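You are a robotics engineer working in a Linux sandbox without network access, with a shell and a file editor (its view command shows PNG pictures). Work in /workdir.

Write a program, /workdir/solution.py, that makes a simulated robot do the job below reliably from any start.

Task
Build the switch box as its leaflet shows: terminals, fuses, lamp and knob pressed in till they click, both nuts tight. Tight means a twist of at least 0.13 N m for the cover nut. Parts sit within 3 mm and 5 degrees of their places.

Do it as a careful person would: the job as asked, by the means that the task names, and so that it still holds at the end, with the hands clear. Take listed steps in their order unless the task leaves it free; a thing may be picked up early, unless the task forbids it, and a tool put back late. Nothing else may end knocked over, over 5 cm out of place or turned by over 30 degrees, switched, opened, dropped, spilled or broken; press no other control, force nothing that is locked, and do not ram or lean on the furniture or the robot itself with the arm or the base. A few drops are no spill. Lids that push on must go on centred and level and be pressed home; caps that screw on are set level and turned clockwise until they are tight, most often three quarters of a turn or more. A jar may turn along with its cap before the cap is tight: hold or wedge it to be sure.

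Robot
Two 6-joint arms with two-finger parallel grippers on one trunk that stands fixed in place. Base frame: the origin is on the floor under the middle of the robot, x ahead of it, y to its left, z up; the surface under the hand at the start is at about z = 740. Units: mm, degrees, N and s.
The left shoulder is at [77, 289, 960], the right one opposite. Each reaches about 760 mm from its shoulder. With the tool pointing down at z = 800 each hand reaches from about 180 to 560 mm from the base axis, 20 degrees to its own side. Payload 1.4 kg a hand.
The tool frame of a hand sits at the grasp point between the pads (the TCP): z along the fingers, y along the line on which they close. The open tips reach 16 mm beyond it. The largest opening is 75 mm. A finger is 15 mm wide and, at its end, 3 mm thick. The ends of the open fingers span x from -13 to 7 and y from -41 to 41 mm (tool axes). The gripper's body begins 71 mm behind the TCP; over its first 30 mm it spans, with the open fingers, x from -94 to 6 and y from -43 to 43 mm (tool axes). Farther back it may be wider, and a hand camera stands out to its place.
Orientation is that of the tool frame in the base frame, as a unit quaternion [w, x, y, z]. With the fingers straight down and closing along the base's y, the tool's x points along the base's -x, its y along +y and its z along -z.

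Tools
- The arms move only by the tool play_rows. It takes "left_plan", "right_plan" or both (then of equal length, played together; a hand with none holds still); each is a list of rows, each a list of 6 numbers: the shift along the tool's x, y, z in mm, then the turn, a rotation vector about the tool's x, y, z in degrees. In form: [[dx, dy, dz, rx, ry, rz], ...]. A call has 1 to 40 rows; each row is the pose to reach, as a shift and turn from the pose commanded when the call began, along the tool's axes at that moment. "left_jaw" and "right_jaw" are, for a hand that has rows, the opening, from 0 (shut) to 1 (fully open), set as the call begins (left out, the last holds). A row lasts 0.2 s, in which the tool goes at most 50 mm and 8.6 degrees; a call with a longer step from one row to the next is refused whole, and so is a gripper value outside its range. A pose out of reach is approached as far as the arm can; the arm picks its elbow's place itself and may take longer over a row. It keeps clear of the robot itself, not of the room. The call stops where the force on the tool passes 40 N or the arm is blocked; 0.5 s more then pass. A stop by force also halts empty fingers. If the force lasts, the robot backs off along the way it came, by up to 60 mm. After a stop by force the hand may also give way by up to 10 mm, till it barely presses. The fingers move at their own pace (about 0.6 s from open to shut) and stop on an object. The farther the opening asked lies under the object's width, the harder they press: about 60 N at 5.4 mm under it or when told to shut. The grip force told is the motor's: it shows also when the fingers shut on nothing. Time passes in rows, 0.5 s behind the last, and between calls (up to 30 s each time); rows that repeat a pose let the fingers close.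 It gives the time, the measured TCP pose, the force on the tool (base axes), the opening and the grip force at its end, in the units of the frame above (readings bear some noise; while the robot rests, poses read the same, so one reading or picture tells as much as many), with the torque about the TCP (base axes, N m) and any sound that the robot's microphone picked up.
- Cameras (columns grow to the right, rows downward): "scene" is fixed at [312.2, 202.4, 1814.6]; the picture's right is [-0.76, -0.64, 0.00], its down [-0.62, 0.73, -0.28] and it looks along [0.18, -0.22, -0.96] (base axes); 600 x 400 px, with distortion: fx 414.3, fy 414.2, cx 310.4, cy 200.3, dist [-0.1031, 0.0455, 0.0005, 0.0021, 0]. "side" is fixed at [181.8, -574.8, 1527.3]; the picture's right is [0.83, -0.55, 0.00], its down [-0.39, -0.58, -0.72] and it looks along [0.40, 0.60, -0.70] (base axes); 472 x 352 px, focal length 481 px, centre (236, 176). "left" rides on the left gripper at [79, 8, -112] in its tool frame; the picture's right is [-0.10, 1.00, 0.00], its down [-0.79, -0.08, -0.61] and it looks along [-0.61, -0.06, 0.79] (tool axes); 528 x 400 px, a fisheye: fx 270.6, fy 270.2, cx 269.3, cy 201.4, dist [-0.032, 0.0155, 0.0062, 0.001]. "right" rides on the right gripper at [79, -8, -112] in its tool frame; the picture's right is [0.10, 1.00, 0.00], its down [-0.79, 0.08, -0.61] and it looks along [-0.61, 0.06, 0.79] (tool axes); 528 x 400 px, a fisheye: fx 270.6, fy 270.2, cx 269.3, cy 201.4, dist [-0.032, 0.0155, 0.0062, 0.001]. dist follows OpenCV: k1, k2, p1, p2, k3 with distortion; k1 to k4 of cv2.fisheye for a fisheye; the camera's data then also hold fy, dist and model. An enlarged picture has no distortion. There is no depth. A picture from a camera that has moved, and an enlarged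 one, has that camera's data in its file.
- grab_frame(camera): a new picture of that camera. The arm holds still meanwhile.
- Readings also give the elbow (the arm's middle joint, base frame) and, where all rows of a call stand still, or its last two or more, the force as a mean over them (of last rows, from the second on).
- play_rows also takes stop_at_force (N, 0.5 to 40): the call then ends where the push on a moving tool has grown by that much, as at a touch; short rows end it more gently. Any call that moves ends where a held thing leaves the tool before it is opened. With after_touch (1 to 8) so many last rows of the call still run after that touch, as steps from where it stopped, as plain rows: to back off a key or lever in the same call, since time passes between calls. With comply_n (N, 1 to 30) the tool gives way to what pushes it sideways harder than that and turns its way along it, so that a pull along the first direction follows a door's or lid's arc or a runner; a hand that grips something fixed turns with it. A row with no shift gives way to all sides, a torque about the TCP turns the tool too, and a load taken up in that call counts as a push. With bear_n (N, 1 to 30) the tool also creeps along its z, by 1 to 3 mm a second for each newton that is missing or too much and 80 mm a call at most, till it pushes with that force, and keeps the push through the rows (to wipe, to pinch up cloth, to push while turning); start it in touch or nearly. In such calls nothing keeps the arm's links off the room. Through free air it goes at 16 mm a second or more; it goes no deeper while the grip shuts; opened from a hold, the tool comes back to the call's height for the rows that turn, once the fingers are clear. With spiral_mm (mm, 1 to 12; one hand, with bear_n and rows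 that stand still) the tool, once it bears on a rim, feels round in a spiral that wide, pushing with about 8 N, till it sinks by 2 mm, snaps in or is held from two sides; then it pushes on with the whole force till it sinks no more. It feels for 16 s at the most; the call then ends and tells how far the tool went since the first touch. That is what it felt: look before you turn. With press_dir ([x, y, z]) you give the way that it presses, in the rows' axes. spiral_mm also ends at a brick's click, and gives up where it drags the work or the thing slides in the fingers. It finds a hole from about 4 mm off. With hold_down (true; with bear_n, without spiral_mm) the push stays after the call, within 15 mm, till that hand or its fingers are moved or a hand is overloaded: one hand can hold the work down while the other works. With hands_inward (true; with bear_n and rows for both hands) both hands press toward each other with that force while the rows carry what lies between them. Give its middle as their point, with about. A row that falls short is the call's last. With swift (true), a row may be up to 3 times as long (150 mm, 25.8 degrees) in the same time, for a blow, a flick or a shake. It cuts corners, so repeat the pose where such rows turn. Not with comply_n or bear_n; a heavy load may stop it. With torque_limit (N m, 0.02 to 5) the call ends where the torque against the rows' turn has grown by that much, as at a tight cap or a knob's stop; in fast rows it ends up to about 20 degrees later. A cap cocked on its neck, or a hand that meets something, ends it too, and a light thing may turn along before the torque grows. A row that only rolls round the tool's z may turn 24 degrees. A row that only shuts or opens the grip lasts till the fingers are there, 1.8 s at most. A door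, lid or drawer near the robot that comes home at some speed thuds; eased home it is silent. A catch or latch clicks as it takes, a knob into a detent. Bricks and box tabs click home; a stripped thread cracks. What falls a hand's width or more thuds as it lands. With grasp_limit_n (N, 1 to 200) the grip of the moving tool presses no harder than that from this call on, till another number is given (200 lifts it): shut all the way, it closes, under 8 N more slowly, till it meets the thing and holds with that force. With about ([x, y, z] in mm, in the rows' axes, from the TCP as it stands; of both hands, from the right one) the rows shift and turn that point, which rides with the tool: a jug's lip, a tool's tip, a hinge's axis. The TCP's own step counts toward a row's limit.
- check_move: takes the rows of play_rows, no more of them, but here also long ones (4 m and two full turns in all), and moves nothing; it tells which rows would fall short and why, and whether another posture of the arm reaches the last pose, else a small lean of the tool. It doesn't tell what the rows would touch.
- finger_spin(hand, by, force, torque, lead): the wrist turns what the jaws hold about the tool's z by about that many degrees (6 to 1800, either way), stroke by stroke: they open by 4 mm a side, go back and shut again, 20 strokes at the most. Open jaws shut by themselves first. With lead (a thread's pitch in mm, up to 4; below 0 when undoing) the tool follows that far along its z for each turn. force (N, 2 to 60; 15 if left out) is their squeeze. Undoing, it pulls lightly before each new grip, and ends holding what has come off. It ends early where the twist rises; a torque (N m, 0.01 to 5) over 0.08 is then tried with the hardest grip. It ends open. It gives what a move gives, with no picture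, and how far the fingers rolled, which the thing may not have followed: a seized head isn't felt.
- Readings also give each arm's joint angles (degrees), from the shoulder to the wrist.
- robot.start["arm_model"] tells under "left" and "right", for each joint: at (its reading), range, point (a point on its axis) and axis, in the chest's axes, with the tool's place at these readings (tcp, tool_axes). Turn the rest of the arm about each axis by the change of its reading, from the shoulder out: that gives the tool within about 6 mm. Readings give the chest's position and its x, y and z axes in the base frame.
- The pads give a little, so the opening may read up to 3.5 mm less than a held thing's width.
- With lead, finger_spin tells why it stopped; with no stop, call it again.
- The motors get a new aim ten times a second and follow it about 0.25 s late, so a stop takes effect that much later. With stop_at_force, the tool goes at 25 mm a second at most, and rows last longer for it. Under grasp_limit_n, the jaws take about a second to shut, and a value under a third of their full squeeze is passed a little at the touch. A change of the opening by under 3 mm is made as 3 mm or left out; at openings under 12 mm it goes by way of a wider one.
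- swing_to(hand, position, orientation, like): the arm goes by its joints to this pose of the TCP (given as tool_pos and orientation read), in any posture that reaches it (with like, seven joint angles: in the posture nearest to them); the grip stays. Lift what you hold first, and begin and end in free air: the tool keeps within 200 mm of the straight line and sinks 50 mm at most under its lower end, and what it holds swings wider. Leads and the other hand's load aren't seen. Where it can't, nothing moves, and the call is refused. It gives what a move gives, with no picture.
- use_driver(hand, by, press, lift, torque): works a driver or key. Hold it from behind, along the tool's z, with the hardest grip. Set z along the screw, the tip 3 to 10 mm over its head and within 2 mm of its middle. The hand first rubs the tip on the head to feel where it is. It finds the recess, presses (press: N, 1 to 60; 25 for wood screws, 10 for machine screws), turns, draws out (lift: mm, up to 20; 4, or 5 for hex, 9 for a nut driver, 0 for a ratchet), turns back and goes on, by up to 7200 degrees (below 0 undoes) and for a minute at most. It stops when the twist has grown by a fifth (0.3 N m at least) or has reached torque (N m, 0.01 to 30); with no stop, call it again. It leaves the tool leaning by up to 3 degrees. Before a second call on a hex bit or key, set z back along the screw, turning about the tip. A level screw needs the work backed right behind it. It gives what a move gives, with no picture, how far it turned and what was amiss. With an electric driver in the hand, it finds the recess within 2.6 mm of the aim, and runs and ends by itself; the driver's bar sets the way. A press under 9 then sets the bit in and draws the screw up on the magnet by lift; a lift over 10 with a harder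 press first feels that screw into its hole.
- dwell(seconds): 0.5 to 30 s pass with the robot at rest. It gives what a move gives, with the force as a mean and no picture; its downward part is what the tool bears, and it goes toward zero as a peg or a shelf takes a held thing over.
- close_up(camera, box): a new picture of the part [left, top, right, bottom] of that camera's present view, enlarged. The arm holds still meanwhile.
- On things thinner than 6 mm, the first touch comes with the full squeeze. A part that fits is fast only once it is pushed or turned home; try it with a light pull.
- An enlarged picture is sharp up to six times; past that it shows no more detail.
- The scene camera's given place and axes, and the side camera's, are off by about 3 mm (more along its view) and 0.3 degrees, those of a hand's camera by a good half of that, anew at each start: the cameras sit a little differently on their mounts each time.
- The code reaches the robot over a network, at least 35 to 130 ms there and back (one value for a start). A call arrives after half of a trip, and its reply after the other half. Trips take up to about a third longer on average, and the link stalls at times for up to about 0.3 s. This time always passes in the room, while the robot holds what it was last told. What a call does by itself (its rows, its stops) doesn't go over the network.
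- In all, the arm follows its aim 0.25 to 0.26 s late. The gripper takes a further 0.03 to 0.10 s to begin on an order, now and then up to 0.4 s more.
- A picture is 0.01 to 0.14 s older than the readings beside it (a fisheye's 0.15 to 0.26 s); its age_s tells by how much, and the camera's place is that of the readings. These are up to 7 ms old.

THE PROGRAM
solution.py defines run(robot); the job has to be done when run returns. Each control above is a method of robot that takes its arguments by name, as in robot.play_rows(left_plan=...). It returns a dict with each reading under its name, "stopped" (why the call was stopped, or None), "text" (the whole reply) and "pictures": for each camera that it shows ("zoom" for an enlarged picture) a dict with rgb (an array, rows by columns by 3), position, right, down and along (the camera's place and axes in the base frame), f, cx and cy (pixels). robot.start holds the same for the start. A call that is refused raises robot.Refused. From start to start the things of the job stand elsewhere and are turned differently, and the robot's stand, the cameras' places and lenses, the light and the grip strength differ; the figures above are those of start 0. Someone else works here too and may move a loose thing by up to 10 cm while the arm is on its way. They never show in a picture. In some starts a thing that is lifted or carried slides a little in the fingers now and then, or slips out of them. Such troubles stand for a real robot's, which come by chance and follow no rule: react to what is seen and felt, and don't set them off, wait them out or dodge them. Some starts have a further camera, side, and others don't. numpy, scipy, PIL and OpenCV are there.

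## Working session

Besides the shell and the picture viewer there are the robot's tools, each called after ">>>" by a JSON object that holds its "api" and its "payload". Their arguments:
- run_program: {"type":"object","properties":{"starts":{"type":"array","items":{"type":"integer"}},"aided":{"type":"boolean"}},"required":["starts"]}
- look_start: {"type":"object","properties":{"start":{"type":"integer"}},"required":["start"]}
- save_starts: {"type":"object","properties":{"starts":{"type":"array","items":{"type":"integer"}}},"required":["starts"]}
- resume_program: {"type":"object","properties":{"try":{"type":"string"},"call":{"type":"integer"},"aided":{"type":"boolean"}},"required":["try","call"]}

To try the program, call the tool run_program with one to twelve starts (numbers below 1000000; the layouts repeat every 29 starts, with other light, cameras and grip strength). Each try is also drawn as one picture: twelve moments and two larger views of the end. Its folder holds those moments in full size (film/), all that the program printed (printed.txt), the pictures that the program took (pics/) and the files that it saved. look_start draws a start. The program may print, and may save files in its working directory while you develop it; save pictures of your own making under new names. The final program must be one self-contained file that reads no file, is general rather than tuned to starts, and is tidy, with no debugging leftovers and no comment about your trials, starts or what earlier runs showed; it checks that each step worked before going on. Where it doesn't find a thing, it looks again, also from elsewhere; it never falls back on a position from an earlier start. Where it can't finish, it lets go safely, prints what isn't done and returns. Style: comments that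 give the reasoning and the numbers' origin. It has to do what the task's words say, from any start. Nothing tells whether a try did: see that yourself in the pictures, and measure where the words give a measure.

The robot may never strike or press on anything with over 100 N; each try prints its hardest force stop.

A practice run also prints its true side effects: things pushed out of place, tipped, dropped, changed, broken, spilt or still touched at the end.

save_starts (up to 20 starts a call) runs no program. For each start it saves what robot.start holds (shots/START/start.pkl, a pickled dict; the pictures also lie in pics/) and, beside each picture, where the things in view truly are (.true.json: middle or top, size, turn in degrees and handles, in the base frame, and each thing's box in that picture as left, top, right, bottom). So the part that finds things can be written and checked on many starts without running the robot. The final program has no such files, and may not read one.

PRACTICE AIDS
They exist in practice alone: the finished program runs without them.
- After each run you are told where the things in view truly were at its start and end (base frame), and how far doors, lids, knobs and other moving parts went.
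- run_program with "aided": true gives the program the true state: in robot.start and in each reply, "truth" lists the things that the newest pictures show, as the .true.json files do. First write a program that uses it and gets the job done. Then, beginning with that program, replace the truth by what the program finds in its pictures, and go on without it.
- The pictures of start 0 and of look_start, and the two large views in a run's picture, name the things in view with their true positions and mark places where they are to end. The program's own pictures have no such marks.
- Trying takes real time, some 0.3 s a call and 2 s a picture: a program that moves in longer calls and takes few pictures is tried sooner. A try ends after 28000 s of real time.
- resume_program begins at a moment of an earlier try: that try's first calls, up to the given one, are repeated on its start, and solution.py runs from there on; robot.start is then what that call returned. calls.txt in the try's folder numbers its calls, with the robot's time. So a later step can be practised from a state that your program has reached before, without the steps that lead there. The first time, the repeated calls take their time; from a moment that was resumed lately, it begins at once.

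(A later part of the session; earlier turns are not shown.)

```bash
cd /workdir; cat lib/things.py
```

```text
from arm import *

# ----------------------------------------------------------------------------------------------------
# The parts and the bench
# ----------------------------------------------------------------------------------------------------

UPRIGHT, ON_SIDE, ON_END, UPSIDE_DOWN = (turn(v) for v in (0 * X, 90 * X, 90 * Y, 180 * X))
BOARD_TOP = 752.0       # the table's height, as the task gives it, and the board's thickness


class Kind:
    """A kind of part: its shape, the ways it lies, those it may be laid down in, and how it can be gripped.

    A grip is the line on which the fingers close, the point between them and the part's width there. The first
    `seating` grips leave the fingers room at the part's seat."""

    def __init__(self, name, shape, lies, rests, grips, seating, likeness, weight=0.0):
        self.name, self.shape, self.weight = name, shape, weight
        self.lies, self.rests = ([shift(-Z * apply(T, shape.corners)[:, 2].min()) @ T for T in ways]
                                 for ways in (lies, rests))
        self.twins = np.array([turn(Z * 360 * k / likeness) for k in range(likeness)])     # turns that don't show
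        self.round = likeness > 2
        self.radius = norm(shape.corners).max()
        self.foot, self.crown = shape.low[2] * Z, np.r_[grips[0][1][:2], shape.high[2]]
        grasps = []
        for (k, (line, point, width)), lean, depth in itertools.product(enumerate(grips), range(0, 360, 5), (1.5, 4, 7, 10)):
            for closing in (line, -line) if line[2] or likeness == 1 else (line,):
                along = rot(line * lean) @ (X if line[2] else -Z)
                G = frame(np.c_[np.cross(closing, along), closing, along], point + (depth - TIP) * along)
                if shape.distance(apply(G, SKIN + SKIN_OPENING * width)).min() > 0:
                    grasps.append((G, width, depth, k < seating))
        self.grasps, self.widths, self.depths, self.seats_by = (np.array(v) for v in zip(*grasps))

    def up(self, T):
        """The direction of the part at T that would be straight up in the lie that it is nearest to."""
        ups = np.vstack([(T @ self.twins)[:, :3, :3] @ lie[2, :3] for lie in (UPRIGHT, *self.lies)])
        return ups[ups[:, 2].argmax()]

    def nearest_twin(self, T, like):
        """The pose that looks the same as T and is turned least from `like`."""
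        if self.round:
            side = inv(T) @ like
            return T @ turn(Z * np.degrees(np.arctan2(side[1, 0] - side[0, 1], side[0, 0] + side[1, 1])))
        return min(T @ self.twins, key=lambda twin: norm(rvec(inv(like) @ twin)))


EVERY_WAY = (ON_SIDE, UPRIGHT, UPSIDE_DOWN, ON_END)
TERMINAL = Kind('terminal', terminal_shape(), EVERY_WAY, (UPRIGHT, ON_SIDE),
                [(X, 3 * Z, 40), (X, 8 * Z, 40), (Y, 4 * Z, 14), (Z, 3 * Z, 22)], 2, 2)
FUSE = Kind('fuse', fuse_shape(), (ON_SIDE, UPSIDE_DOWN, ON_END), (ON_SIDE, ON_END),
            [(X, 5 * Z, 42), (Y, 6 * Z, 18), (Z, 5 * Z, 18)], 2, 2)
GROMMET = Kind('grommet', grommet_shape(), (UPRIGHT, ON_SIDE, UPSIDE_DOWN, ON_END), (UPRIGHT, ON_SIDE),
               [(Y, 4 * Z, 13), (X, 0 * Z, 28), (Z, 0 * Z, 25)], 1, 2)
NUT = Kind('nut', nut_shape(), (UPRIGHT, UPSIDE_DOWN, ON_SIDE), (UPRIGHT, UPSIDE_DOWN, ON_SIDE),
           [(X, 2.5 * Z, 21.4)], 1, 24)
KNOB = Kind('knob', knob_shape(), (UPRIGHT, UPSIDE_DOWN, ON_SIDE), (UPRIGHT, UPSIDE_DOWN, ON_SIDE),
            [(X, 0 * Z, 27.4)], 1, 24)
LAMP = Kind('lamp', lamp_shape(), (UPRIGHT, ON_SIDE), (UPRIGHT,), [(X, 10 * Z, 17.5)], 1, 24)
COVER = Kind('cover', cover_shape(), (UPRIGHT,), (), [(Y, np.array([10, 0, 15.0]), 60)], 1, 1, 2.1)


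class Part:
    """A part and its pose (None while that is unknown). It is `seated` once it has entered its seat."""

    def __init__(self, name, kind, tone, T=None):
        self.name, self.kind, self.tone, self.T = name, kind, tone, T
        self.seated = self.done = False


class Seat:
    """Where a part belongs, in the box's frame, and how it gets there.

    It is lined up `gap` mm over its first touch, which is `entry` mm over the seat, to `within` (see Arm.settle);
    it has least play along `tight`. It then slides freely down to `loose` mm over the seat, and is made fast by a
    'click', by its 'thread' or by a light 'push'."""

    def __init__(self, p, fastening, entry, loose, tight=(X, Y), within=(0.6, 2.5, 1.2, 1.2), gap=4.0):
        self.T, self.fastening, self.entry, self.loose = shift(p), fastening, entry, loose
        self.tight, self.within, self.gap = tight, within, gap


class Bench:
    """Where everything is. The box stands loose on the board, and is in `doubt` by some mm after a touch."""

    def __init__(self, parts, board=None, box=None):
        self.parts, self.board, self.box, self.doubt = parts, board, box, 0.3
        self.cover = next(part for part in parts if part.kind is COVER)

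    def at(self, x, y, z):
        return self.board @ shift((x, y, z))

    def landmark(self):
        """The shape that tells best where the box is, and its pose."""
        return (COVER.shape, self.cover.T) if self.cover.seated else (BOX, self.box)

    def move_box(self, old, new):
        """Moves the box, with all that is in it, on the level as a landmark has moved."""
        change = shift((new - old)[:3, 3] * [1, 1, 0]) @ turn(Z * rvec(new @ inv(old))[2], old[:3, 3])
        self.box, self.doubt = change @ self.box, 0.3
        for part in self.parts:
            if part.seated:
                part.T = change @ part.T

    def solids(self, but=None):
        """The fixed things and the loose ones, as shapes with their poses."""
        others = [part for part in self.parts if part is not but and part.T is not None]
        fixed = [(BOX, self.box), (FIXTURES, self.board), (SURROUNDINGS, self.board)]
        fixed += [(part.kind.shape, part.T) for part in others if part.seated or part.kind is COVER]
        return fixed, [(part.kind.shape, part.T) for part in others if not (part.seated or part.kind is COVER)]

    def floor(self, points, but=None):
        """The height of the fixed things under each point."""
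        fixed = [(GROUND, self.board)] + [solid for solid in self.solids(but)[0] if solid[0] is not SURROUNDINGS]
        return np.max([shape.top(apply(inv(T), points)) + T[2, 3] for shape, T in fixed], axis=0)

    def clearance(self, points, but=None, doubt=0.0):
        """How far points, each in `doubt` by so many mm, keep from the ground, fixed things and loose ones."""
        doubt = doubt + np.zeros(len(points))
        gaps = []
        for group in ([(GROUND, self.board)], *self.solids(but)):
            gap = 25.0
            for shape, T in group:
                local = (points - T[:3, 3]) @ T[:3, :3]
                near = ((local > shape.low - gap) & (local < shape.high + gap)).all(axis=1)
                if near.any():
                    gap = min(gap, (shape.distance(local[near]) - doubt[near]).min())
            gaps.append(gap)
        return gaps

    def gripper_clearance(self, T, openings, but=None):
        """The same for the gripper at T. A degree's error in its lean puts its far ends in doubt."""
        points = np.vstack([apply(T, SKIN + SKIN_OPENING * opening) for opening in openings])
        low = points[:, 2] < self.box[2, 3] + 110
        return self.clearance(points[low], but, np.tile(0.017 * norm(SKIN - TIP * Z), len(openings))[low])

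    def free_spots(self, part, count=12):
        """Places on the board with room to lay a part down, well apart; roomy ones near the robot come first."""
        ring = np.array([(0, 0, 10), *[rot(Z * a) @ (r, 0, 10) for a in range(0, 360, 30) for r in (12, 25)]])
        grid = np.array(list(itertools.product(range(-130, 120, 20), range(-290, 291, 20), [0])))
        points = apply(self.board, (grid[:, None] + ring).reshape(-1, 3))
        room = np.full(len(points), 40.0)
        for shape, T in sum(self.solids(part), []):
            local = apply(inv(T), points)
            near = ((local > shape.low - 40) & (local < shape.high + 40)).all(axis=1)
            room[near] = np.minimum(room[near], shape.distance(local[near]))
        room = room.reshape(len(grid), -1).min(axis=1)
        worth, spots = np.where(room > 10, 100 + room - 0.15 * grid[:, 0], 0), []
        while len(spots) < count and worth.max() > 0:
            spots.append(grid[worth.argmax()])
            worth[norm(grid - spots[-1]) < 65] = 0
        return [self.at(*spot) for spot in spots]

    def stands(self, kind):
        """The poses in which the board's fixtures hold this kind of part."""
        if kind is FUSE:
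            return [self.at(x, y, NEST_TOP + 4) for x, y in NESTS]
        return [self.at(*LAMP_RING, 16)] if kind is LAMP else []

    def free_nests(self, part):
        nests = self.stands(FUSE) if part.kind is FUSE else []
        return [T for T in nests if self.clearance(apply(T, FUSE.shape.skin), part)[2] > 5]


# ----------------------------------------------------------------------------------------------------
# Planning: which hand takes a part how, and where it is laid down to be taken anew
# ----------------------------------------------------------------------------------------------------

LIFT = 55.0             # takes a part's foot from the box's floor over its rim
PICK_ROOM, RELEASE_ROOM = (14.0, 7.0), (14.0, 9.0, 5.0)     # how much wider than a part the fingers come, and leave


class Move:
    """A part is taken at `start` and put at `end`, with the tool at `grasp` in the part's frame."""

    def __init__(self, arm, part, index, start, end, room, last):
        self.arm, self.part, self.start, self.end, self.room, self.last = arm, part, start, end, room, last
        self.index, self.grasp, self.width = index, part.kind.grasps[index], part.kind.widths[index]
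        self.nested = part.kind is FUSE and end[2, 2] > 0.9 and not last


def shortfall(value, enough, least):
    """A cost that grows from 0 where a value is `enough` to 1 at its `least`, and bars anything below."""
    return np.where(value < least, np.inf, np.clip((enough - value) / (enough - least), 0, 1) ** 2)


class Planner:
    """Finds the cheapest chain of moves that takes a part to its seat.

    A move costs 1, and more with little room for the joints or the gripper. Reach is worked out for every
    place and grasp at once; collisions, which take longer, only for the places that a best chain uses."""

    def __init__(self, bench, arms, part, nudge):
        self.bench, self.arms, self.part, self.kind = bench, arms, part, part.kind
        self.nudge, self.lows = nudge, {}       # by so many mm the gripper may push loose neighbours aside

    def reach_costs(self, P, floor):
        """Costs by arm, twin and grasp of holding the part at P, with nothing in the way but a level floor."""
        kind = self.kind
        T = (P @ kind.twins)[:, None] @ kind.grasps
        key = (P[2] - [0, 0, 0, floor]).round(2).tobytes()
        if key not in self.lows:
            up = T[..., 2, :3]
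            self.lows[key] = (up @ SKIN_HULL.T).min(axis=-1) + T[..., 2, 3] - floor - np.abs(up[..., 1]) * kind.widths / 2
        open_to = (self.lows[key] > 0) & (T[..., 2, 2] < -0.35)
        costs = np.full((len(self.arms), *open_to.shape), np.inf, np.float32)
        for cost, arm in zip(costs, self.arms):
            room = np.minimum(*(joint_room(arm.joints(shift(Z * z) @ T[open_to])) for z in (0, LIFT)))
            cost[open_to] = 0.8 * shortfall(room, 9, 1.5) + 0.1 * (1 + T[open_to][:, 2, 2])
        return costs

    def crowd_cost(self, T, width, rooms):
        """The cost of the gripper's nearness to other things, with the best of these openings."""
        options = []
        for k, room in enumerate(rooms):
            ground, fixed, loose = self.bench.gripper_clearance(T, [min(width + room, FULL_OPENING), width], self.part)
            options.append((0.3 * shortfall(ground, 3, 0.3) + shortfall(fixed, 5, 0.3)
                            + 1.5 * shortfall(loose, 4, -self.nudge) + 0.3 * k, room))
            if options[0][0] < 0.3:
                break
        return min(options)

    def add_crowding(self, P, costs, rooms, wanted):
        """Adds the collisions' costs for each wanted grasp's best twin; bars the other grasps' twins."""
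        for g in np.flatnonzero(wanted & np.isfinite(costs).any(axis=(0, 1))):
            best = np.full(len(self.arms), np.inf)
            for t in np.argsort(costs[:, :, g].min(axis=0)):
                if (costs[:, t, g] < best - 0.03).any():
                    T = P @ self.kind.twins[t] @ self.kind.grasps[g]
                    costs[:, t, g] += self.crowd_cost(T, self.kind.widths[g], rooms)[0]
                    best = np.minimum(best, costs[:, t, g])
                else:
                    costs[:, t, g] = np.inf

    def stops(self):
        """The poses in which the part can be laid down on the way, each with a toll for how shaky it is."""
        yaws = [turn(Z * a) for a in range(0, 360, 30)]
        stops = [(T, 0.2) for T in self.bench.free_nests(self.part)]
        for spot, rest in itertools.product(self.bench.free_spots(self.part), self.kind.rests):
            level = abs(rest[2, 2]) > 0.9
            stops += [(spot @ yaw @ rest, 0.1 if rest[2, 3] < 15 else 0.6)
                      for yaw in (yaws if not level else yaws[:1] if self.kind.round else yaws[:6])]
        return stops

    def seating_costs(self, seat):
        """Costs by arm and grasp of seating the part: upright fingers press best, and a nut needs long strokes."""
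        kind, T = self.kind, self.bench.box @ seat.T
        costs = np.where(kind.seats_by, 0.5 * (1 + kind.grasps[:, 2, 2]), np.inf) + np.zeros((len(self.arms), 1))
        if seat.fastening == 'thread':
            costs += [shortfall(strokes(arm, T, kind.grasps)[1], 200, 60) for arm in self.arms]
        return self.reach_costs(T, self.bench.box[2, 3]) + costs[:, None]

    def plan(self, seat, avoid):
        """The chain of moves to the seat, or None. Holds (arm, grasp) to `avoid` are those that have failed."""
        kind, top = self.kind, self.bench.box[2, 3]
        places, tolls, rooms = [self.part.T, self.bench.box @ seat.T], [np.inf, np.inf], [PICK_ROOM, RELEASE_ROOM[-1:]]
        costs = [self.reach_costs(self.part.T, top - BOARD), self.seating_costs(seat)]
        for arm, index in avoid:
            like = (norm(kind.grasps[:, :3, 2] - kind.grasps[index, :3, 2]) < 0.2) & (kind.widths == kind.widths[index])
            costs[0][self.arms.index(arm), :, like] += 1.5
        checked = np.zeros((2, len(kind.grasps)), bool)
        cost, chain = self.search(places, tolls, rooms, costs, checked)
        if cost > 2.3:          # two moves cost at least that
            for T, toll in self.stops():
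                places.append(T), tolls.append(toll), rooms.append(PICK_ROOM[:1]), costs.append(self.reach_costs(T, top))
            checked = np.pad(checked, ((0, len(places) - 2), (0, 0)))
            cost, chain = self.search(places, tolls, rooms, costs, checked)
        return chain and [self.move(places, costs, rooms, *link) for link in chain]

    def search(self, places, tolls, rooms, costs, checked):
        """The cheapest chain whose collisions have all been looked into, and its cost."""
        grasps = self.kind.grasps
        table = np.array([c.min(axis=1).ravel() for c in costs])
        fee = np.tile(1 + 0.25 * shortfall(self.kind.depths, 9, 0), len(self.arms))
        while True:
            cost, chain = self.cheapest(table, fee, np.array(tolls))
            fresh = [(p, h % len(grasps)) for a, h, b in chain or () for p in (a, b) if not checked[p, h % len(grasps)]]
            if not fresh:
                return cost, chain
            for p, g in fresh:
                wanted = ~checked[p] & (norm(grasps[:, :3, 2] - grasps[g, :3, 2]) < 0.2)
                self.add_crowding(places[p], costs[p], rooms[p], wanted)
                checked[p] |= wanted
                table[p] = costs[p].min(axis=1).ravel()

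    @staticmethod
    def cheapest(table, fee, tolls):
        """Links (place, hold, place) from place 0 to place 1, given each place's cost for each hold."""
        holds, stages, best = table[0] + fee, [], (np.inf, None)
        for length in range(1, 6):
            ends = holds + table[1]
            if ends.min() < best[0]:
                chain, hold, place = [], ends.argmin(), 1
                for came_from, brought_by in reversed(stages):
                    chain.insert(0, (came_from[hold], hold, place))
                    place = came_from[hold]
                    hold = brought_by[place]
                best = ends.min(), [(0, hold, place)] + chain
            if best[0] < length + 1.1:
                break
            laid = table + holds.astype(np.float32)
            taken = table + (laid.min(axis=1) + tolls).astype(np.float32)[:, None]
            stages.append((taken.argmin(axis=0), laid.argmin(axis=1)))
            holds = taken.min(axis=0) + fee
        return best

    def move(self, places, costs, rooms, a, hold, b):
        side, g = divmod(hold, len(self.kind.grasps))
        start, end = (places[p] @ self.kind.twins[costs[p][side, :, g].argmin()] for p in (a, b))
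        cost, room = self.crowd_cost(start @ self.kind.grasps[g], self.kind.widths[g], rooms[a])
        move = Move(self.arms[side], self.part, g, start, end, room, b == 1)
        move.costs = (costs[a][side, :, g].min(), costs[b][side, :, g].min())
        return move


def strokes(arm, seat, grasps):
    """For each grasp of a nut on its stud, the longest clockwise stroke that the arm can follow: start, degrees."""
    yaws = np.arange(180, -180, -6)
    T = (seat @ np.array([turn(Z * yaw) for yaw in yaws]))[:, None] @ grasps
    follows = joint_room(arm.joints(T)) > 5
    run, longest, last = np.zeros((3, len(grasps)))
    for k in range(2 * len(yaws)):
        run = (run + 1) * follows[k % len(yaws)]
        last, longest = np.where(run > longest, k, last), np.maximum(run, longest)
    return 180 - 6 * (last - longest + 1), 6 * (longest - 1)
```

```bash
cd /workdir; cat lib/finding.py lib/job.py
```

```text
from things import *

# ----------------------------------------------------------------------------------------------------
# Finding the things
# ----------------------------------------------------------------------------------------------------

# Colours are taken as logarithms against the board's, which takes out the light. Hues: red and blue over green.
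# A shaded face is lit by the wood round it, so each hue is taken as the way from two thirds of it to the whole.
HUES = {'wood': (0, 0), 'plain': (-0.19, 0.18), 'blue': (-0.54, 0.61), 'green': (-0.73, -0.34),
        'brass': (-0.02, -0.45), 'red': (1.08, -0.07)}
TABLE_COLOUR = np.array([0.25, 0.27, 0.18])
# Plain things differ in their level of green: black is -0.3 (0.1 where it gleams), a grey terminal 0.4, a fuse 0.77.
BLACK_BELOW, DARK_BELOW, PALE_ABOVE, FUSE_ABOVE = -0.55, 0.15, -0.15, 0.58


def outlines(view, shape, T, tone=None):
    """The outlines of a shape's solids in a view; with a tone, of those that have it (pale, if not painted)."""
    return [cv2.convexHull(view.project(apply(T, hull)).astype(np.float32))[:, 0]
            for k, hull in enumerate(shape.hulls) if tone in (None, shape.tones.get(k, 'pale'))]


def fill(image, polygons, value, rim=0):
    for polygon in polygons:
        polygon = np.int32(np.clip(polygon, -1e4, 1e4) * 16)
        cv2.fillConvexPoly(image, polygon, value, shift=4)
        if rim:
            cv2.polylines(image, [polygon], True, value, 2 * rim, shift=4)
    return image


def on_level(view, uv, z):
    """The point at the height z that shows at a pixel."""
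    ray = view.rays(uv)[0]
    return view.T[:3, 3] + ray * (z - view.T[2, 3]) / min(ray[2], -0.01)


def along_sight(view, T, z):
    """T, shifted along the line of sight till its origin is at the height z."""
    return frame(T[:3, :3], on_level(view, view.project(T[:3, 3]), z))


def level_spread(T, aside, up, tilt, yaw):
    """The covariance of the pose T from its deviations in the room's axes."""
    return spread_in(frame(T[:3, :3].T), (aside, aside, up, tilt, tilt, yaw))


def locate(view, shape, T, reach, rise=0.05):
    """The best fit of a large thing that stands level, within `reach` mm of T and turned any way."""
    pixels, best = reach * view.f / norm(T[:3, 3] - view.T[:3, 3]), None
    for yaw in sorted(range(-87, 91, 3), key=abs):
        for S in search(view, shape, T @ turn(Z * yaw), pixels, count=2):
            start = along_sight(view, frame(T[:3, :3] @ rot(Z * yaw), S[:3, 3]), T[2, 3])
            fit = Fit([view], shape, start, (8, 8, rise, 0.02, 0.02, 3), (12, 8, 6, 4, 2.5, 1.5, 1.2))
            best = fit if best is None or fit.found * fit.count > best.found * best.count else best
        if best.found > 0.6:
            break
    return best


class Finder:
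    """Finds loose parts in one view: by colour, then by outline in every way that they may lie, then by edges."""

    def __init__(self, view, bench, parts):
        self.view, self.bench, self.parts, self.sightings = view, bench, list(parts), {}
        view.screens += [(BOX, bench.box, 0.5), (FIXTURES, bench.board, -1.0)]
        log = np.log(cv2.GaussianBlur(view.rgb.astype(np.float32), (0, 0), 1.2) + 10)
        uv = (np.array(list(np.ndindex(30, 30))) + 0.5) / 30 * view.size
        ground = np.array([on_level(view, p, bench.board[2, 3]) for p in uv])
        off_board = (np.abs(apply(inv(bench.board), ground)[:, :2]) > BOARD_HALF).any(axis=1)
        wood = log[uv[:, 1].astype(int), uv[:, 0].astype(int)] - np.outer(off_board, TABLE_COLOUR)
        log -= np.median(wood[view.unscreened(ground) | (np.arange(len(uv)) == 0)], axis=0).astype(np.float32)
        self.level = log[..., 1]
        far = np.array([np.minimum(*((log[..., 0] - self.level - share * red) ** 2
                                     + (log[..., 2] - self.level - share * blue) ** 2 for share in (0.67, 1)))
                        for red, blue in HUES.values()])
        like = np.exp((far.min(axis=0) - far) / 0.008)
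        like = dict(zip(HUES, like / like.sum(axis=0)))
        # The board's sheen is half plain, so the less plain a pixel is, the darker it has to be to count as dark.
        plain = np.minimum((log[..., 2] - log[..., 0]) / np.ptp(HUES['plain']), 1)
        like['dark'] = np.maximum(like['plain'] * (self.level < DARK_BELOW - 0.8 * (1 - plain)), self.level < BLACK_BELOW)
        like['pale'] = like['plain'] * np.clip(0.5 + 2 * (self.level - PALE_ABOVE), 0.3, 1)
        # A pixel votes for a tone (1) or against it (-1); where a known thing has that tone, it says nothing.
        self.votes = {tone: (2 * share - 1) * view.rgb.any(axis=2) for tone, share in like.items()}
        for shape, T, _ in view.screens:
            if shape is not FIXTURES:
                self.strike_out(shape, T)
        for part in bench.parts:
            if part.T is not None and part not in parts:
                self.strike_out(part.kind.shape, part.T)

    def strike_out(self, shape, T):
        """Small parts may still be found on the box and the cover, where those have another tone."""
        if (apply(inv(self.view.T) @ T, shape.corners)[:, 2] > 1).any():
            for tone, votes in self.votes.items():
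                fill(votes, outlines(self.view, shape, T, tone if shape in (BOX, COVER.shape) else None), 0, rim=3)

    def find(self):
        """Gives the parts their poses, the surest first. Returns those that are not seen."""
        while self.parts:
            blobs = {tone: self.blobs(tone) for tone in {part.tone for part in self.parts}}
            options = [(*self.sighting(part, blob), part) for part in self.parts for blob in blobs[part.tone]]
            options = [option for option in options if option[1] > 0.45]
            if not options:
                break
            worth, score, T, part = max(options, key=lambda option: 0.5 * option[0] + option[1])
            trace('found', part.name, worth, score, np.r_[T[:3, 3], T[2, :3]], np.sort([o[1] for o in options if o[3] is part])[-3:])
            part.T = T
            self.strike_out(part.kind.shape, T)
            self.parts.remove(part)
        return self.parts

    def blobs(self, tone):
        """Boxes round the patches of a tone: left, top, width, height and their area."""
        mask = cv2.morphologyEx(np.uint8(self.votes[tone] > 0.2), cv2.MORPH_OPEN, np.ones((7, 7)))
        return [tuple(blob) for blob in cv2.connectedComponentsWithStats(mask)[2][1:] if blob[4] > 150]

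    def sighting(self, part, blob):
        """The pose in which the part explains a blob best: how much speaks for it, how well (0 to 1) it fits, the pose."""
        key = part.kind, part.tone, blob
        if key not in self.sightings:
            self.sightings[key] = max(self.candidates(part, blob), key=lambda option: option[0], default=(0, 0, None))
        return self.sightings[key]

    def ways(self, part, spot):
        """Groups of like poses that a part may have at a spot, with a toll for an unlikely lie, and if they lean."""
        kind, board = part.kind, self.bench.board
        local = apply(inv(board), spot)
        leans = [np.eye(4)] + [turn(np.cross(Z, board[:3, k]) * np.sign(local[k]) * degrees)
                               for k in (0, 1) for degrees in (17, 33) if abs(abs(local[k]) - BOARD_HALF[k] - 5) < 22]
        for (k, lie), lean in itertools.product(enumerate(kind.lies), leans):
            yaws = np.arange(0, 360 // (len(kind.twins) if abs(lie[2, 2]) > 0.9 else 1), 15)
            for some in np.split(yaws, 4 if len(yaws) == 24 else 1):
                yield 0.02 * k, lean is not leans[0], [shift(spot) @ lean @ turn(Z * yaw) @ lie for yaw in some]
        for T in self.bench.stands(kind):
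            if norm((T[:3, 3] - spot)[:2] / [2, 1]) < 15:
                yield -0.15, False, [T @ turn(Z * yaw) for yaw in (-8, 0, 8)]

    def rested(self, part, T):
        """T, shifted along the line of sight till the part rests on what is under it. A slight tilt is dropped."""
        up = part.kind.up(T)
        level = angle(up, Z) < 6
        if level:
            T = frame(rot(np.degrees(np.cross(up, Z))) @ T[:3, :3], T[:3, 3])
        for _ in range(3):
            skin = apply(T, part.kind.shape.skin)
            floor = self.bench.floor(T[None, :3, 3] if level else skin, part)
            T = along_sight(self.view, T, T[2, 3] + np.percentile(floor - skin[:, 2], 100 if level else 97))
        return T

    def unpropped(self, part, T):
        """Whether a part is tilted without bearing on two levels. It may still lean on a neighbour, but seldom does."""
        skin = apply(T, part.kind.shape.skin)
        floor = self.bench.floor(skin, part)
        return angle(part.kind.up(T), Z) > 3 and np.ptp(floor[skin[:, 2] - floor < (skin[:, 2] - floor).min() + 4.5]) < 5

    def candidates(self, part, blob):
        view, shape = self.view, part.kind.shape
        middle, z = np.add(blob[:2], np.divide(blob[2:4], 2)), self.bench.board[2, 3]
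        z = self.bench.floor(on_level(view, middle, z + 10)[None], part)[0]
        spot = on_level(view, middle, z + 10) - 10 * Z
        scale = view.f / max(apply(inv(view.T), spot)[2], 1)       # pixels a mm; the outlines are matched at one a mm
        area = blob[4] / scale ** 2
        if not 60 < area < 3500:
            return
        radius = int(1.3 * part.kind.radius) + 4
        size = (np.divide(blob[2:4], scale) + 2 * radius).astype(int)
        corner = middle - size * scale / 2

        def cut(image):
            warp = np.c_[np.eye(2) * scale, corner]
            return cv2.warpAffine(cv2.blur(image, (round(scale),) * 2), warp, size.tolist(), flags=cv2.WARP_INVERSE_MAP | 1)

        def outline(T, origin, extent):
            return fill(np.zeros(extent[::-1], np.float32), [(p - origin) / scale for p in outlines(view, shape, T)], 1)

        def match(T):
            template = outline(T, view.project(T[:3, 3]) - radius * scale, (2 * radius,) * 2)
            _, gain, _, at = cv2.minMaxLoc(cv2.matchTemplate(votes, template, cv2.TM_CCORR))
            return gain, frame(T[:3, :3], on_level(view, corner + np.add(at, radius) * scale, T[2, 3]))
        votes = np.max([cut(self.votes[tone]) for tone in {part.tone, *shape.tones.values()}], axis=0)
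        matches = [(*max(map(match, poses), key=lambda m: m[0]), toll, leans) for toll, leans, poses in self.ways(part, spot)]
        matches.sort(key=lambda m: -m[0] * (1 - 2 * m[2]))
        matches = matches[:10] + [(gain, T, toll, True) for gain, T, toll, leans in matches[:2] if toll >= 0 and not leans]
        blurs = np.array([2, 1.3, 0.8, 0.6]) * scale ** 0.8 + 0.4
        for gain, T, toll, leans in matches:
            if gain > max(0.7 * matches[0][0], 0.4 * min(area, 400)):
                tilt = 9 if leans else 0.1
                T = self.rested(part, Fit([view], shape, T, level_spread(T, 3, 0.5, tilt, 10), blurs).T)
                fit = Fit([view], shape, T, level_spread(T, 1, 0.1, 0.1, 3), blurs[-2:])
                inside = outline(fit.T, corner, size) > 0
                filled = votes[inside].sum() / max(inside.sum(), min(area, 1.3 * inside.sum()), 1)
                score = fit.found * (0.5 + 0.5 * filled) + 0.15 * filled
                if part.tone == 'pale' and inside.any():
                    light = np.percentile(cut(self.level)[inside], 70)
                    score -= np.clip((FUSE_ABOVE - light) * (1 if part.kind is FUSE else -1), 0, 0.15)
                worth = fit.evidence(view, 1.6 * scale) / (4 * part.kind.radius) + 0.5 * filled - toll
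                worth -= 0.15 * self.unpropped(part, fit.T)
                trace('  cand', part.name, fit.T[:3, 3], fit.T[2, :3], gain, toll, self.unpropped(part, fit.T), fit.found, filled, score, worth)
                yield worth, score, fit.T
from hands import *

# ----------------------------------------------------------------------------------------------------
# The job
# ----------------------------------------------------------------------------------------------------


def leaflet():
    """The parts with their seats, in the leaflet's order. The heights follow from the shapes."""
    steps = [(Part(name + ' terminal', TERMINAL, tone), Seat((RAIL_X, y, 18.6), 'click', 8.2, 3, (Y,)))
             for name, tone, y in zip(('green', 'blue', 'grey'), ('green', 'blue', 'pale'), SLOTS)]
    steps += [(Part('fuse carrier', FUSE, 'pale'), Seat((RAIL_X, y, 23.0), 'click', 8.7, 8)) for y in HOLDERS]
    steps += [(Part('cable grommet', GROMMET, 'dark'), Seat((NOTCH_X, y, 29.3), 'push', 21.3, 0, (X,), (0.45, 2.5, 1.2, 1.5), 7))
              for y in (NOTCH_Y, -NOTCH_Y)]
    steps += [(Part('cover panel', COVER, 'pale'), Seat((0, 0, COVER_TOP), 'push', 16, 0, within=(0.6, 2.5, 0.8, 0.35), gap=4.5))]
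    steps += [(Part('cover nut', NUT, 'brass'), Seat((0, y, 52.3), 'thread', 13, 6, within=(0.6, 3, 1.2, 3), gap=4.5))
              for y in STUDS]
    steps += [(Part('fluted knob', KNOB, 'dark'), Seat((*SHAFT, 53.5), 'click', 9.5, 3, within=(0.6, 2.5, 1.2, 3))),
              (Part('pilot lamp', LAMP, 'red'), Seat((*LAMP_HOLE, 45.2), 'click', 15.8, 3, within=(0.6, 2.5, 1.2, 3)))]
    return steps


def patch(x0, x1, y0, y1):
    """A grid of points on the board's level."""
    return np.array(list(itertools.product(np.linspace(x0, x1, 30), np.linspace(y0, y1, 50), [BOARD_TOP])))


class Job:
    def __init__(self, robot):
        self.robot, self.steps = robot, leaflet()
        self.bench = Bench([part for part, _ in self.steps])
        self.hands = {arm: Hand(arm, self.bench) for arm in (Arm(robot, side) for side in SIDE)}
        self.troubles = Mishap, Blocked, robot.Refused
        self.correction = np.eye(4)         # of the scene camera's place

    # Finding

    def overview(self):
        """An enlarged scene picture of the board and a margin round it."""
        (x, y), (dx, dy) = self.bench.board[:2, 3], BOARD_HALF + 75
        view = scene_view(self.robot, patch(x - dx, x + dx - 30, y - dy, y + dy), 5.5, 2.0)
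        view.T = self.correction @ view.T
        return view

    def find_board(self):
        """Finds the box in the arms' reach and the board round it. The board's height corrects the camera's."""
        bench = self.bench
        for _ in range(3):
            fit = locate(scene_view(self.robot, patch(330, 720, -300, 330), 2.5, 1.0), BOX, shift((520, 20, BOARD_TOP)), 160)
            if fit.found > 0.45:
                bench.board = bench.box = fit.T
                view = self.overview()
                board = locate(view, GROUND, fit.T, 20, 8).T
                self.correction = shift(Z * (BOARD_TOP - board[2, 3]))
                bench.board, bench.box, view.T = self.correction @ board, self.correction @ board, self.correction @ view.T
                return view
        raise Mishap('the box is not to be seen')

    def survey(self, view=None):
        """Finds the box and all loose parts anew, with both arms parked."""
        bench, view = self.bench, view or self.overview()
        shape, T = bench.landmark()
        fit = locate(view, shape, T, 120)
        trace('survey box', fit.found, untwist(inv(T) @ fit.T))
        if fit.found < 0.45:
            raise Mishap('the box is not to be seen')
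        bench.move_box(T, fit.T)
        loose = [part for part in bench.parts if not part.seated]
        for part in loose:
            part.T = None
        if bench.cover in loose:
            loose.remove(bench.cover)
            fit = locate(view, COVER.shape, bench.at(*COVER_REST, NEST_TOP + 3), 120)
            bench.cover.T = fit.T if fit.found > 0.45 else None
        missing = Finder(view, bench, loose).find()
        trace('SURVEY missing', [p.name for p in missing], view=view, items=[(p.kind.shape, p.T) for p in bench.parts if p.T is not None] + [(BOX, bench.box)])

    # Working

    def use(self, arm):
        """The hand of an arm, once the other one is out of its way."""
        for other, hand in self.hands.items():
            if other is not arm:
                hand.park()
        return self.hands[arm]

    def plan(self, name, seat, failed):
        """The moves that bring a loose part of this name to a seat, the nearest one if it can be taken."""
        parts = [part for part in self.bench.parts if part.name == name and not part.seated and part.T is not None]
        parts.sort(key=lambda part: norm((self.bench.box @ seat.T - part.T)[:3, 3]))
        for nudge, part in itertools.product((2, 15), parts):
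            moves = Planner(self.bench, list(self.hands), part, nudge).plan(seat, failed)
            if moves:
                trace('PLAN', name, [__import__('devtools').describe(move, self.bench.box) for move in moves])
                return moves
        raise Mishap('no %s is %s' % (name, 'in reach' if parts else 'to be seen'))

    def install(self, name, seat):
        """Brings a part to a seat, makes it fast and sees that it is home. Goes on from wherever a mishap leaves it."""
        move, fast, failed, troubled = None, False, [], False
        for _ in range(10):
            try:
                if troubled:
                    for hand in self.hands.values():
                        hand.withdraw()
                    self.survey()
                    troubled = False
                if not (move and move.part.seated):
                    for move in self.plan(name, seat, failed):
                        hand = self.use(move.arm)
                        if not hand.pick(move.part, move):
                            break
                        if not move.last:
                            hand.lay(move)
                    if not hand.part:
                        continue
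                    fast = hand.insert(seat, move)
                if self.finish(seat, move, fast):
                    return True
            except self.troubles as trouble:
                print('%s: %s' % (name, trouble))
                trace('TROUBLE', name, trouble)
                troubled = True
                failed += [(move.arm, move.index)] if move else []
        return False

    def finish(self, seat, move, fast):
        """Works on a seated part till it is fast and a picture shows it home."""
        hand, part = self.use(move.arm), move.part
        for attempt in range(5):
            height = hand.inspect(part, seat, move)
            # A click may have gone unheard; a part that is home after two hard pushes more is taken as fast.
            part.done = height < (2.5 if fast else 0.7) and (fast or attempt > 1 and seat.fastening == 'click')
            if part.done:
                return True
            fast = (hand.screw if seat.fastening == 'thread' else hand.push)(part, seat, move, height)
        return False

    def prepare(self):
        for arm in self.hands:
            arm.swing(PARKED * [SIDE[arm.hand], 1, 1, 1, 1, 1])
        self.survey(self.find_board())
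        for hand in self.hands.values():
            if not self.use(hand.arm).calibrate():
                raise Mishap('the %s hand does not find the box' % hand.arm.hand)

    def do(self):
        self.prepare()
        for part, seat in self.steps:
            checkpoint(self, part.name)
            if not self.install(part.name, seat):
                return


def run(robot):
    job = Job(robot)
    try:
        job.do()
    except job.troubles as trouble:
        print(trouble)
    for hand in job.hands.values():
        try:
            hand.withdraw()
        except job.troubles as trouble:
            print(trouble)
    undone = [part.name for part in job.bench.parts if not part.done]
    print('Not done: ' + ', '.join(undone) if undone else 'The switch box is built.')
```

```bash
cd /workdir; sed -n 1,240p lib/hands.py
```

```text
from finding import *

# ----------------------------------------------------------------------------------------------------
# What the hands do
# ----------------------------------------------------------------------------------------------------

PARKED = np.array([50, -15, 98, 80, 0, 0.0])     # the left arm's joints beside the board, out of the cameras' way
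PADS = (TIP - 5) * Z                            # about where the pads hold a part
LIGHT_GRIP, HARDEST_GRIP = 15, 200              # limits in N; the fingers slip on a nut at about 0.006 N m for each N
CLICK_FORCES = (8, 14, 20, 26, 31)              # N; for more, the aim would have to lead by more than the robot allows
PITCH, TIGHT, NUT_ROOM = 1.0, 0.13, 9.0         # an M6 thread; the task's twist; how much the fingers open to go back


class Mishap(Exception):
    """A step did not go as meant; the bench has to be looked at anew."""


def pointing(p, yaw=0.0, lean=0.0):
    """A tool pose: fingers down, then leaning away from the robot and turned about the vertical."""
    return frame(rot(Z * yaw) @ rot(-Y * lean) @ DOWN, p)


class Hand:
    """An arm at the bench, and the part that it holds."""

    def __init__(self, arm, bench):
        self.arm, self.bench = arm, bench
        # The part, its pose in the tool's frame, its width, and the tool's pose when it took the part.
        self.part, self.grip, self.width, self.taken_at = None, None, 0, None

    # Going about

    def clearance(self, T, opening):
        gaps = self.bench.gripper_clearance(T, [opening], self.part)
        if self.part:
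            gaps += self.bench.clearance(apply(T @ self.grip, self.part.kind.shape.skin), self.part)
        return min(gaps)

    def travel(self, q, opening=None):
        """Goes to the joints q through free air, the shoulder raising the arm on the way as far as is needed."""
        arm = self.arm
        if not arm.aim_known:
            arm.swing(arm.q)
        wide = max(arm.opening, opening or 0)
        enough = min(20, *(self.clearance(arm.tool(end), wide) - 1 for end in (arm.q, q)))
        for bump in (0, 3, 6, 10, 15, 22, 30):
            n = int(max((np.abs(q - arm.q) / [3.5, 3.5, 3.5, 5, 5, 6]).max(), bump / 1.5)) + 2
            share = (1 - np.cos(np.pi * np.arange(1, n + 1) / n)) / 2
            path = arm.q + np.outer(share, q - arm.q) - np.outer(np.sin(np.pi * share) ** 0.6 * bump, np.eye(6)[1])
            path[-1] = q
            if all(self.clearance(arm.tool(step), wide) > enough for step in path):
                break
        arm.follow(path, opening)

    def park(self):
        q = PARKED * [SIDE[self.arm.hand], 1, 1, 1, 1, 1]
        if np.abs(self.arm.q - q).max() > 8:
            self.travel(q)

    # Looking

    def look(self, points, but=None, margin=0):
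        """A picture of these points in which the hand's load and all things but one count as screens."""
        view = self.arm.look(points, margin)
        view.screens += [(part.kind.shape, part.T, 1.0) for part in self.bench.parts
                         if part is not but and part is not self.part and part.T is not None
                         and view.inside(view.project(part.T[:3, 3]), -150 - 10 * part.kind.radius)]
        if self.part and self.part is not but:
            view.screens.append((self.part.kind.shape, self.arm.tool() @ self.grip, 2.5))
        return view

    def sight(self, spot):
        """Learns where the tool and the box truly are from what shows of the box round a spot."""
        arm = self.arm
        shape, T = self.bench.landmark()
        eye, points = arm.camera()[:3, 3], apply(T, shape.points)
        # A cover in the hand hides all but the box's near wall, so that has to show from end to end.
        for cone, doubt in ((48, 0), (60, 3)) if self.part is self.bench.cover else ((30, 0), (42, 3)):
            view = self.look(np.vstack([points[angle(points - eye, spot - eye) < cone], spot]), margin=50)
            view.screens = [screen for screen in view.screens if screen[0] is not shape]
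            view.screens += [] if shape is BOX else [(BOX, self.bench.box, 0.5)]
            seen = arm.learn(view, shape, T, play=self.bench.doubt + doubt)
            if seen is not None:
                self.bench.move_box(T, seen)
                trace('box', untwist(inv(self.bench.board) @ self.bench.box))
                return
        raise Mishap('the %s hand does not find the box' % arm.hand)

    def calibrate(self):
        """Learns the arm's errors from its own fingers and from views of the box in very different postures."""
        arm, middle = self.arm, apply(self.bench.box, 30 * Z)
        poses = []
        for yaw, lean, far in itertools.product(range(-120, 121, 20), range(-10, 51, 10), (230, 280)):
            T = pointing((0, 0, 0), yaw, lean)
            T = shift(middle - apply(T @ arm.mount, unit((0, -0.3, 1)) * far)) @ T
            if joint_room(ik(arm.hand, T)) > 4 and T[2, 3] > middle[2] + 85 and T[0, 3] < middle[0] + 40:
                poses.append(T)
        joints = ik(arm.hand, np.array(poses))
        apart, found = 1000 - np.abs(joints[:, 3:] - [40, 0, 0]).sum(axis=1), 0
        for _ in range(9):
            k = apart.argmax()
            apart = np.minimum(apart, norm((joints - joints[k]) * [2, 2, 1, 1, 1.5, 0.5]))
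            self.travel(arm.joints(poses[k]), FULL_OPENING)
            if not found:
                view = arm.look(apply(arm.tool(), [(0, y, z) for y in (-55, 55) for z in (-15, 20)]))
                view.screens = []
                arm.learn(view, gripper_shape(arm.opening), np.eye(4), on_hand=True)
            view = self.look(apply(self.bench.box, BOX.corners), margin=0 if found else 150)
            found += arm.learn(view, BOX, self.bench.box) is not None
            if found == 5:
                return True
        return found > 1

    def refit(self, part, starts, deviations):
        """The fit to a new picture of a part that should lie near one of these poses, the first by preference."""
        shape, fits = part.kind.shape, []
        view = self.look(apply(starts[0], shape.corners), part, 30)
        view.screens += [(BOX, self.bench.box, 0.5), (FIXTURES, self.bench.board, 0.3)]
        scale = view.f / norm((view.T - starts[0])[:3, 3])
        for T in starts:
            spread = level_spread(T, *deviations)
            tries = [T] + search(view, shape, T, 2.5 * max(deviations[:2]) * scale, (-8, 0, 8), 3)
            fits += [Fit([view], shape, start, spread, prior=T) for start in tries]
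            for fit in fits[-len(tries):]:
                fit.worth = fit.evidence(view, 1.6 * scale) * (1 if T is starts[0] else 0.85) - 0.15 * fit.strain
        fit = max(fits, key=lambda fit: fit.worth)
        trace('refit', part.name, fit.count, fit.found, fit.strain, fit.T[:3, 3], (fit.T - starts[0])[:3, 3], rvec(fit.T @ inv(starts[0])), np.array([f.worth for f in fits]), view=view, items=[(shape, fit.T)])
        return fit

    def holding(self):
        """Whether the fingers stand as they should on the part. The pads give by about 1 mm."""
        return abs(self.arm.opening + 1 - self.width) < 3

    def check_grip(self):
        """Measures how the part sits in the fingers. The pads square it; it can shift only in their plane."""
        arm, shape = self.arm, self.part.kind.shape
        if not self.holding():
            raise Mishap('the %s is not in the fingers' % self.part.name)
        view = self.look(apply(arm.tool() @ self.grip, shape.corners), self.part, 40)
        view.screens[1:] = []
        spread, fits = spread_in(inv(self.grip) @ shift(PADS), (3, 0.5, 3, 1, 6, 1)), []
        for swings, reach in (((0,), 30), ((-30, -20, -10, 0, 10, 20, 30), 90)):
            for swing in swings:
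                T = arm.tool() @ turn(Y * swing, PADS) @ self.grip
                fits += [Fit([view], shape, start, spread, prior=T) for start in [T] + search(view, shape, T, reach, count=2)]
            fit = max(fits, key=lambda fit: fit.found - 0.005 * fit.strain)
            if fit.found > 0.6:
                break
        trace('grip', self.part.name, arm.opening, fit.count, fit.found, fit.strain, untwist(shift(-PADS) @ inv(arm.tool()) @ fit.T @ inv(self.grip) @ shift(PADS)), view=view, items=[(shape, fit.T)])
        if fit.found < 0.35:
            raise Mishap('the %s does not sit in the fingers as it should' % self.part.name)
        self.grip = inv(arm.tool()) @ fit.T

    # Taking and leaving

    def reachable(self, T, opening, part):
        """Whether the tool can be at T, as it is to hold the part."""
        ground, fixed, _ = self.bench.gripper_clearance(T, [opening], part)
        return joint_room(self.arm.joints(T)) > 0 and min(ground, fixed) > -1.5

    def pick(self, part, move):
        """Takes a part. Returns False, with its pose put right, if it does not lie as the move needs it."""
        arm, kind = self.arm, part.kind
        opening = min(move.width + move.room, FULL_OPENING)
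        self.travel(arm.joints(shift(Z * LIFT) @ move.start @ move.grasp), opening)
        # From above, a small part looks much the same when it is turned over, end for end.
        flipped = [] if kind is COVER else [move.start @ turn(180 * X)]
        fit = self.refit(part, [move.start] + flipped, (4, 1.5, 0.7 if angle(kind.up(move.start), Z) < 1 else 4, 6))
        if fit.found < 0.42:
            raise Mishap('the %s is not where it was' % part.name)
        start = kind.nearest_twin(fit.T, move.start)
        T, change = start @ move.grasp, untwist(inv(move.start) @ start)
        part.T = start
        if norm(change[:3]) > 9 or norm(change[3:]) > 12:
            return False
        above = shift(Z * (apply(start, kind.shape.corners)[:, 2].max() - apply(T, TIP * Z)[2] + 7)) @ T
        arm.go(above)
        arm.settle(above, TIP * Z, (min(1.5, move.room / 6), 4, 2, 2), 3)
        arm.go(T, 25)
        arm.settle(T, TIP * Z, (1.8, 1.3, 2.5, 2.5), 2)
        miss = arm.miss(T, TIP * Z)
        trace('at grasp', miss)
        if norm(miss[:3]) > 6:
            raise Mishap('the fingers meet something at the %s' % part.name)
        # The pads centre and square the part; what the tool misses in their plane stays.
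        off = untwist(shift(-PADS) @ inv(arm.tool()) @ T @ shift(PADS)) * [1, 0, 1, 0, 1, 0]
        self.grip, self.width = shift(PADS) @ twist(off) @ shift(-PADS) @ inv(move.grasp), move.width
        arm.jaws(0, grasp_limit_n=HARDEST_GRIP)
        trace('shut', arm.opening, arm.squeeze)
        if not self.holding():
            arm.jaws(opening)
            raise Mishap('the fingers miss the %s' % part.name)
        self.part, self.taken_at, part.T = part, T, None
        arm.load = kind.weight, self.grip[:3, 3]
        self.rise()
        return True

    def rise(self):
        self.arm.go(shift(Z * LIFT) @ self.arm.tool(), 50)

    def relax(self):
        self.arm.ramp(self.arm.slack_aim(), int(np.abs(self.arm.aim - self.arm.q).max() / 5) + 1)

    def release(self):
        """Takes the strain off the arm, opens the fingers as far as there is room and draws them straight up."""
        arm, part = self.arm, self.part
        arm.load = 0, None
        self.relax()
        roomy = (room for room in RELEASE_ROOM if min(self.bench.gripper_clearance(arm.tool(), [self.width + room], part)) > 1)
        arm.jaws(self.width + next(roomy, RELEASE_ROOM[-1]), grasp_limit_n=HARDEST_GRIP)
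        self.part = None
        self.rise()

    def carry(self, end):
        """Carries the part to above the pose `end`, and makes sure that it can be put there as it is held now."""
        for _ in range(2):
            T = end @ inv(self.grip)
            self.travel(self.arm.joints(shift(Z * LIFT) @ T))
            self.check_grip()
            if not self.reachable(end @ inv(self.grip), self.width, self.part):
                raise Mishap('the %s has slid too far in the fingers' % self.part.name)
            if norm(rvec(inv(T) @ end @ inv(self.grip))) < 8:
                break

    def lay(self, move):
        """Lays the part down to take it anew."""
        arm, part = self.arm, self.part
        self.carry(move.end)
        T = move.end @ inv(self.grip)
        foot = apply(inv(T), move.end[:3, 3] - Z * 10)
        if move.nested:
            arm.learn(self.look(apply(move.end, 2 * part.kind.shape.corners)), FIXTURES, self.bench.board, play=0.7)
        above = arm.raised(T, foot, 5) if not move.nested else shift(Z * 14) @ T
        arm.go(above)
        arm.settle(above, foot, (1.2, 3, 2, 2) if move.nested else (5, 3, 2, 5), 3)
        if move.nested:
            arm.go(shift(-Z * 2) @ T, 20)
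        else:
            arm.play(arm.lowering(2.5 - arm.miss(T, foot)[2], foot))
        miss = arm.miss(T, foot)
```

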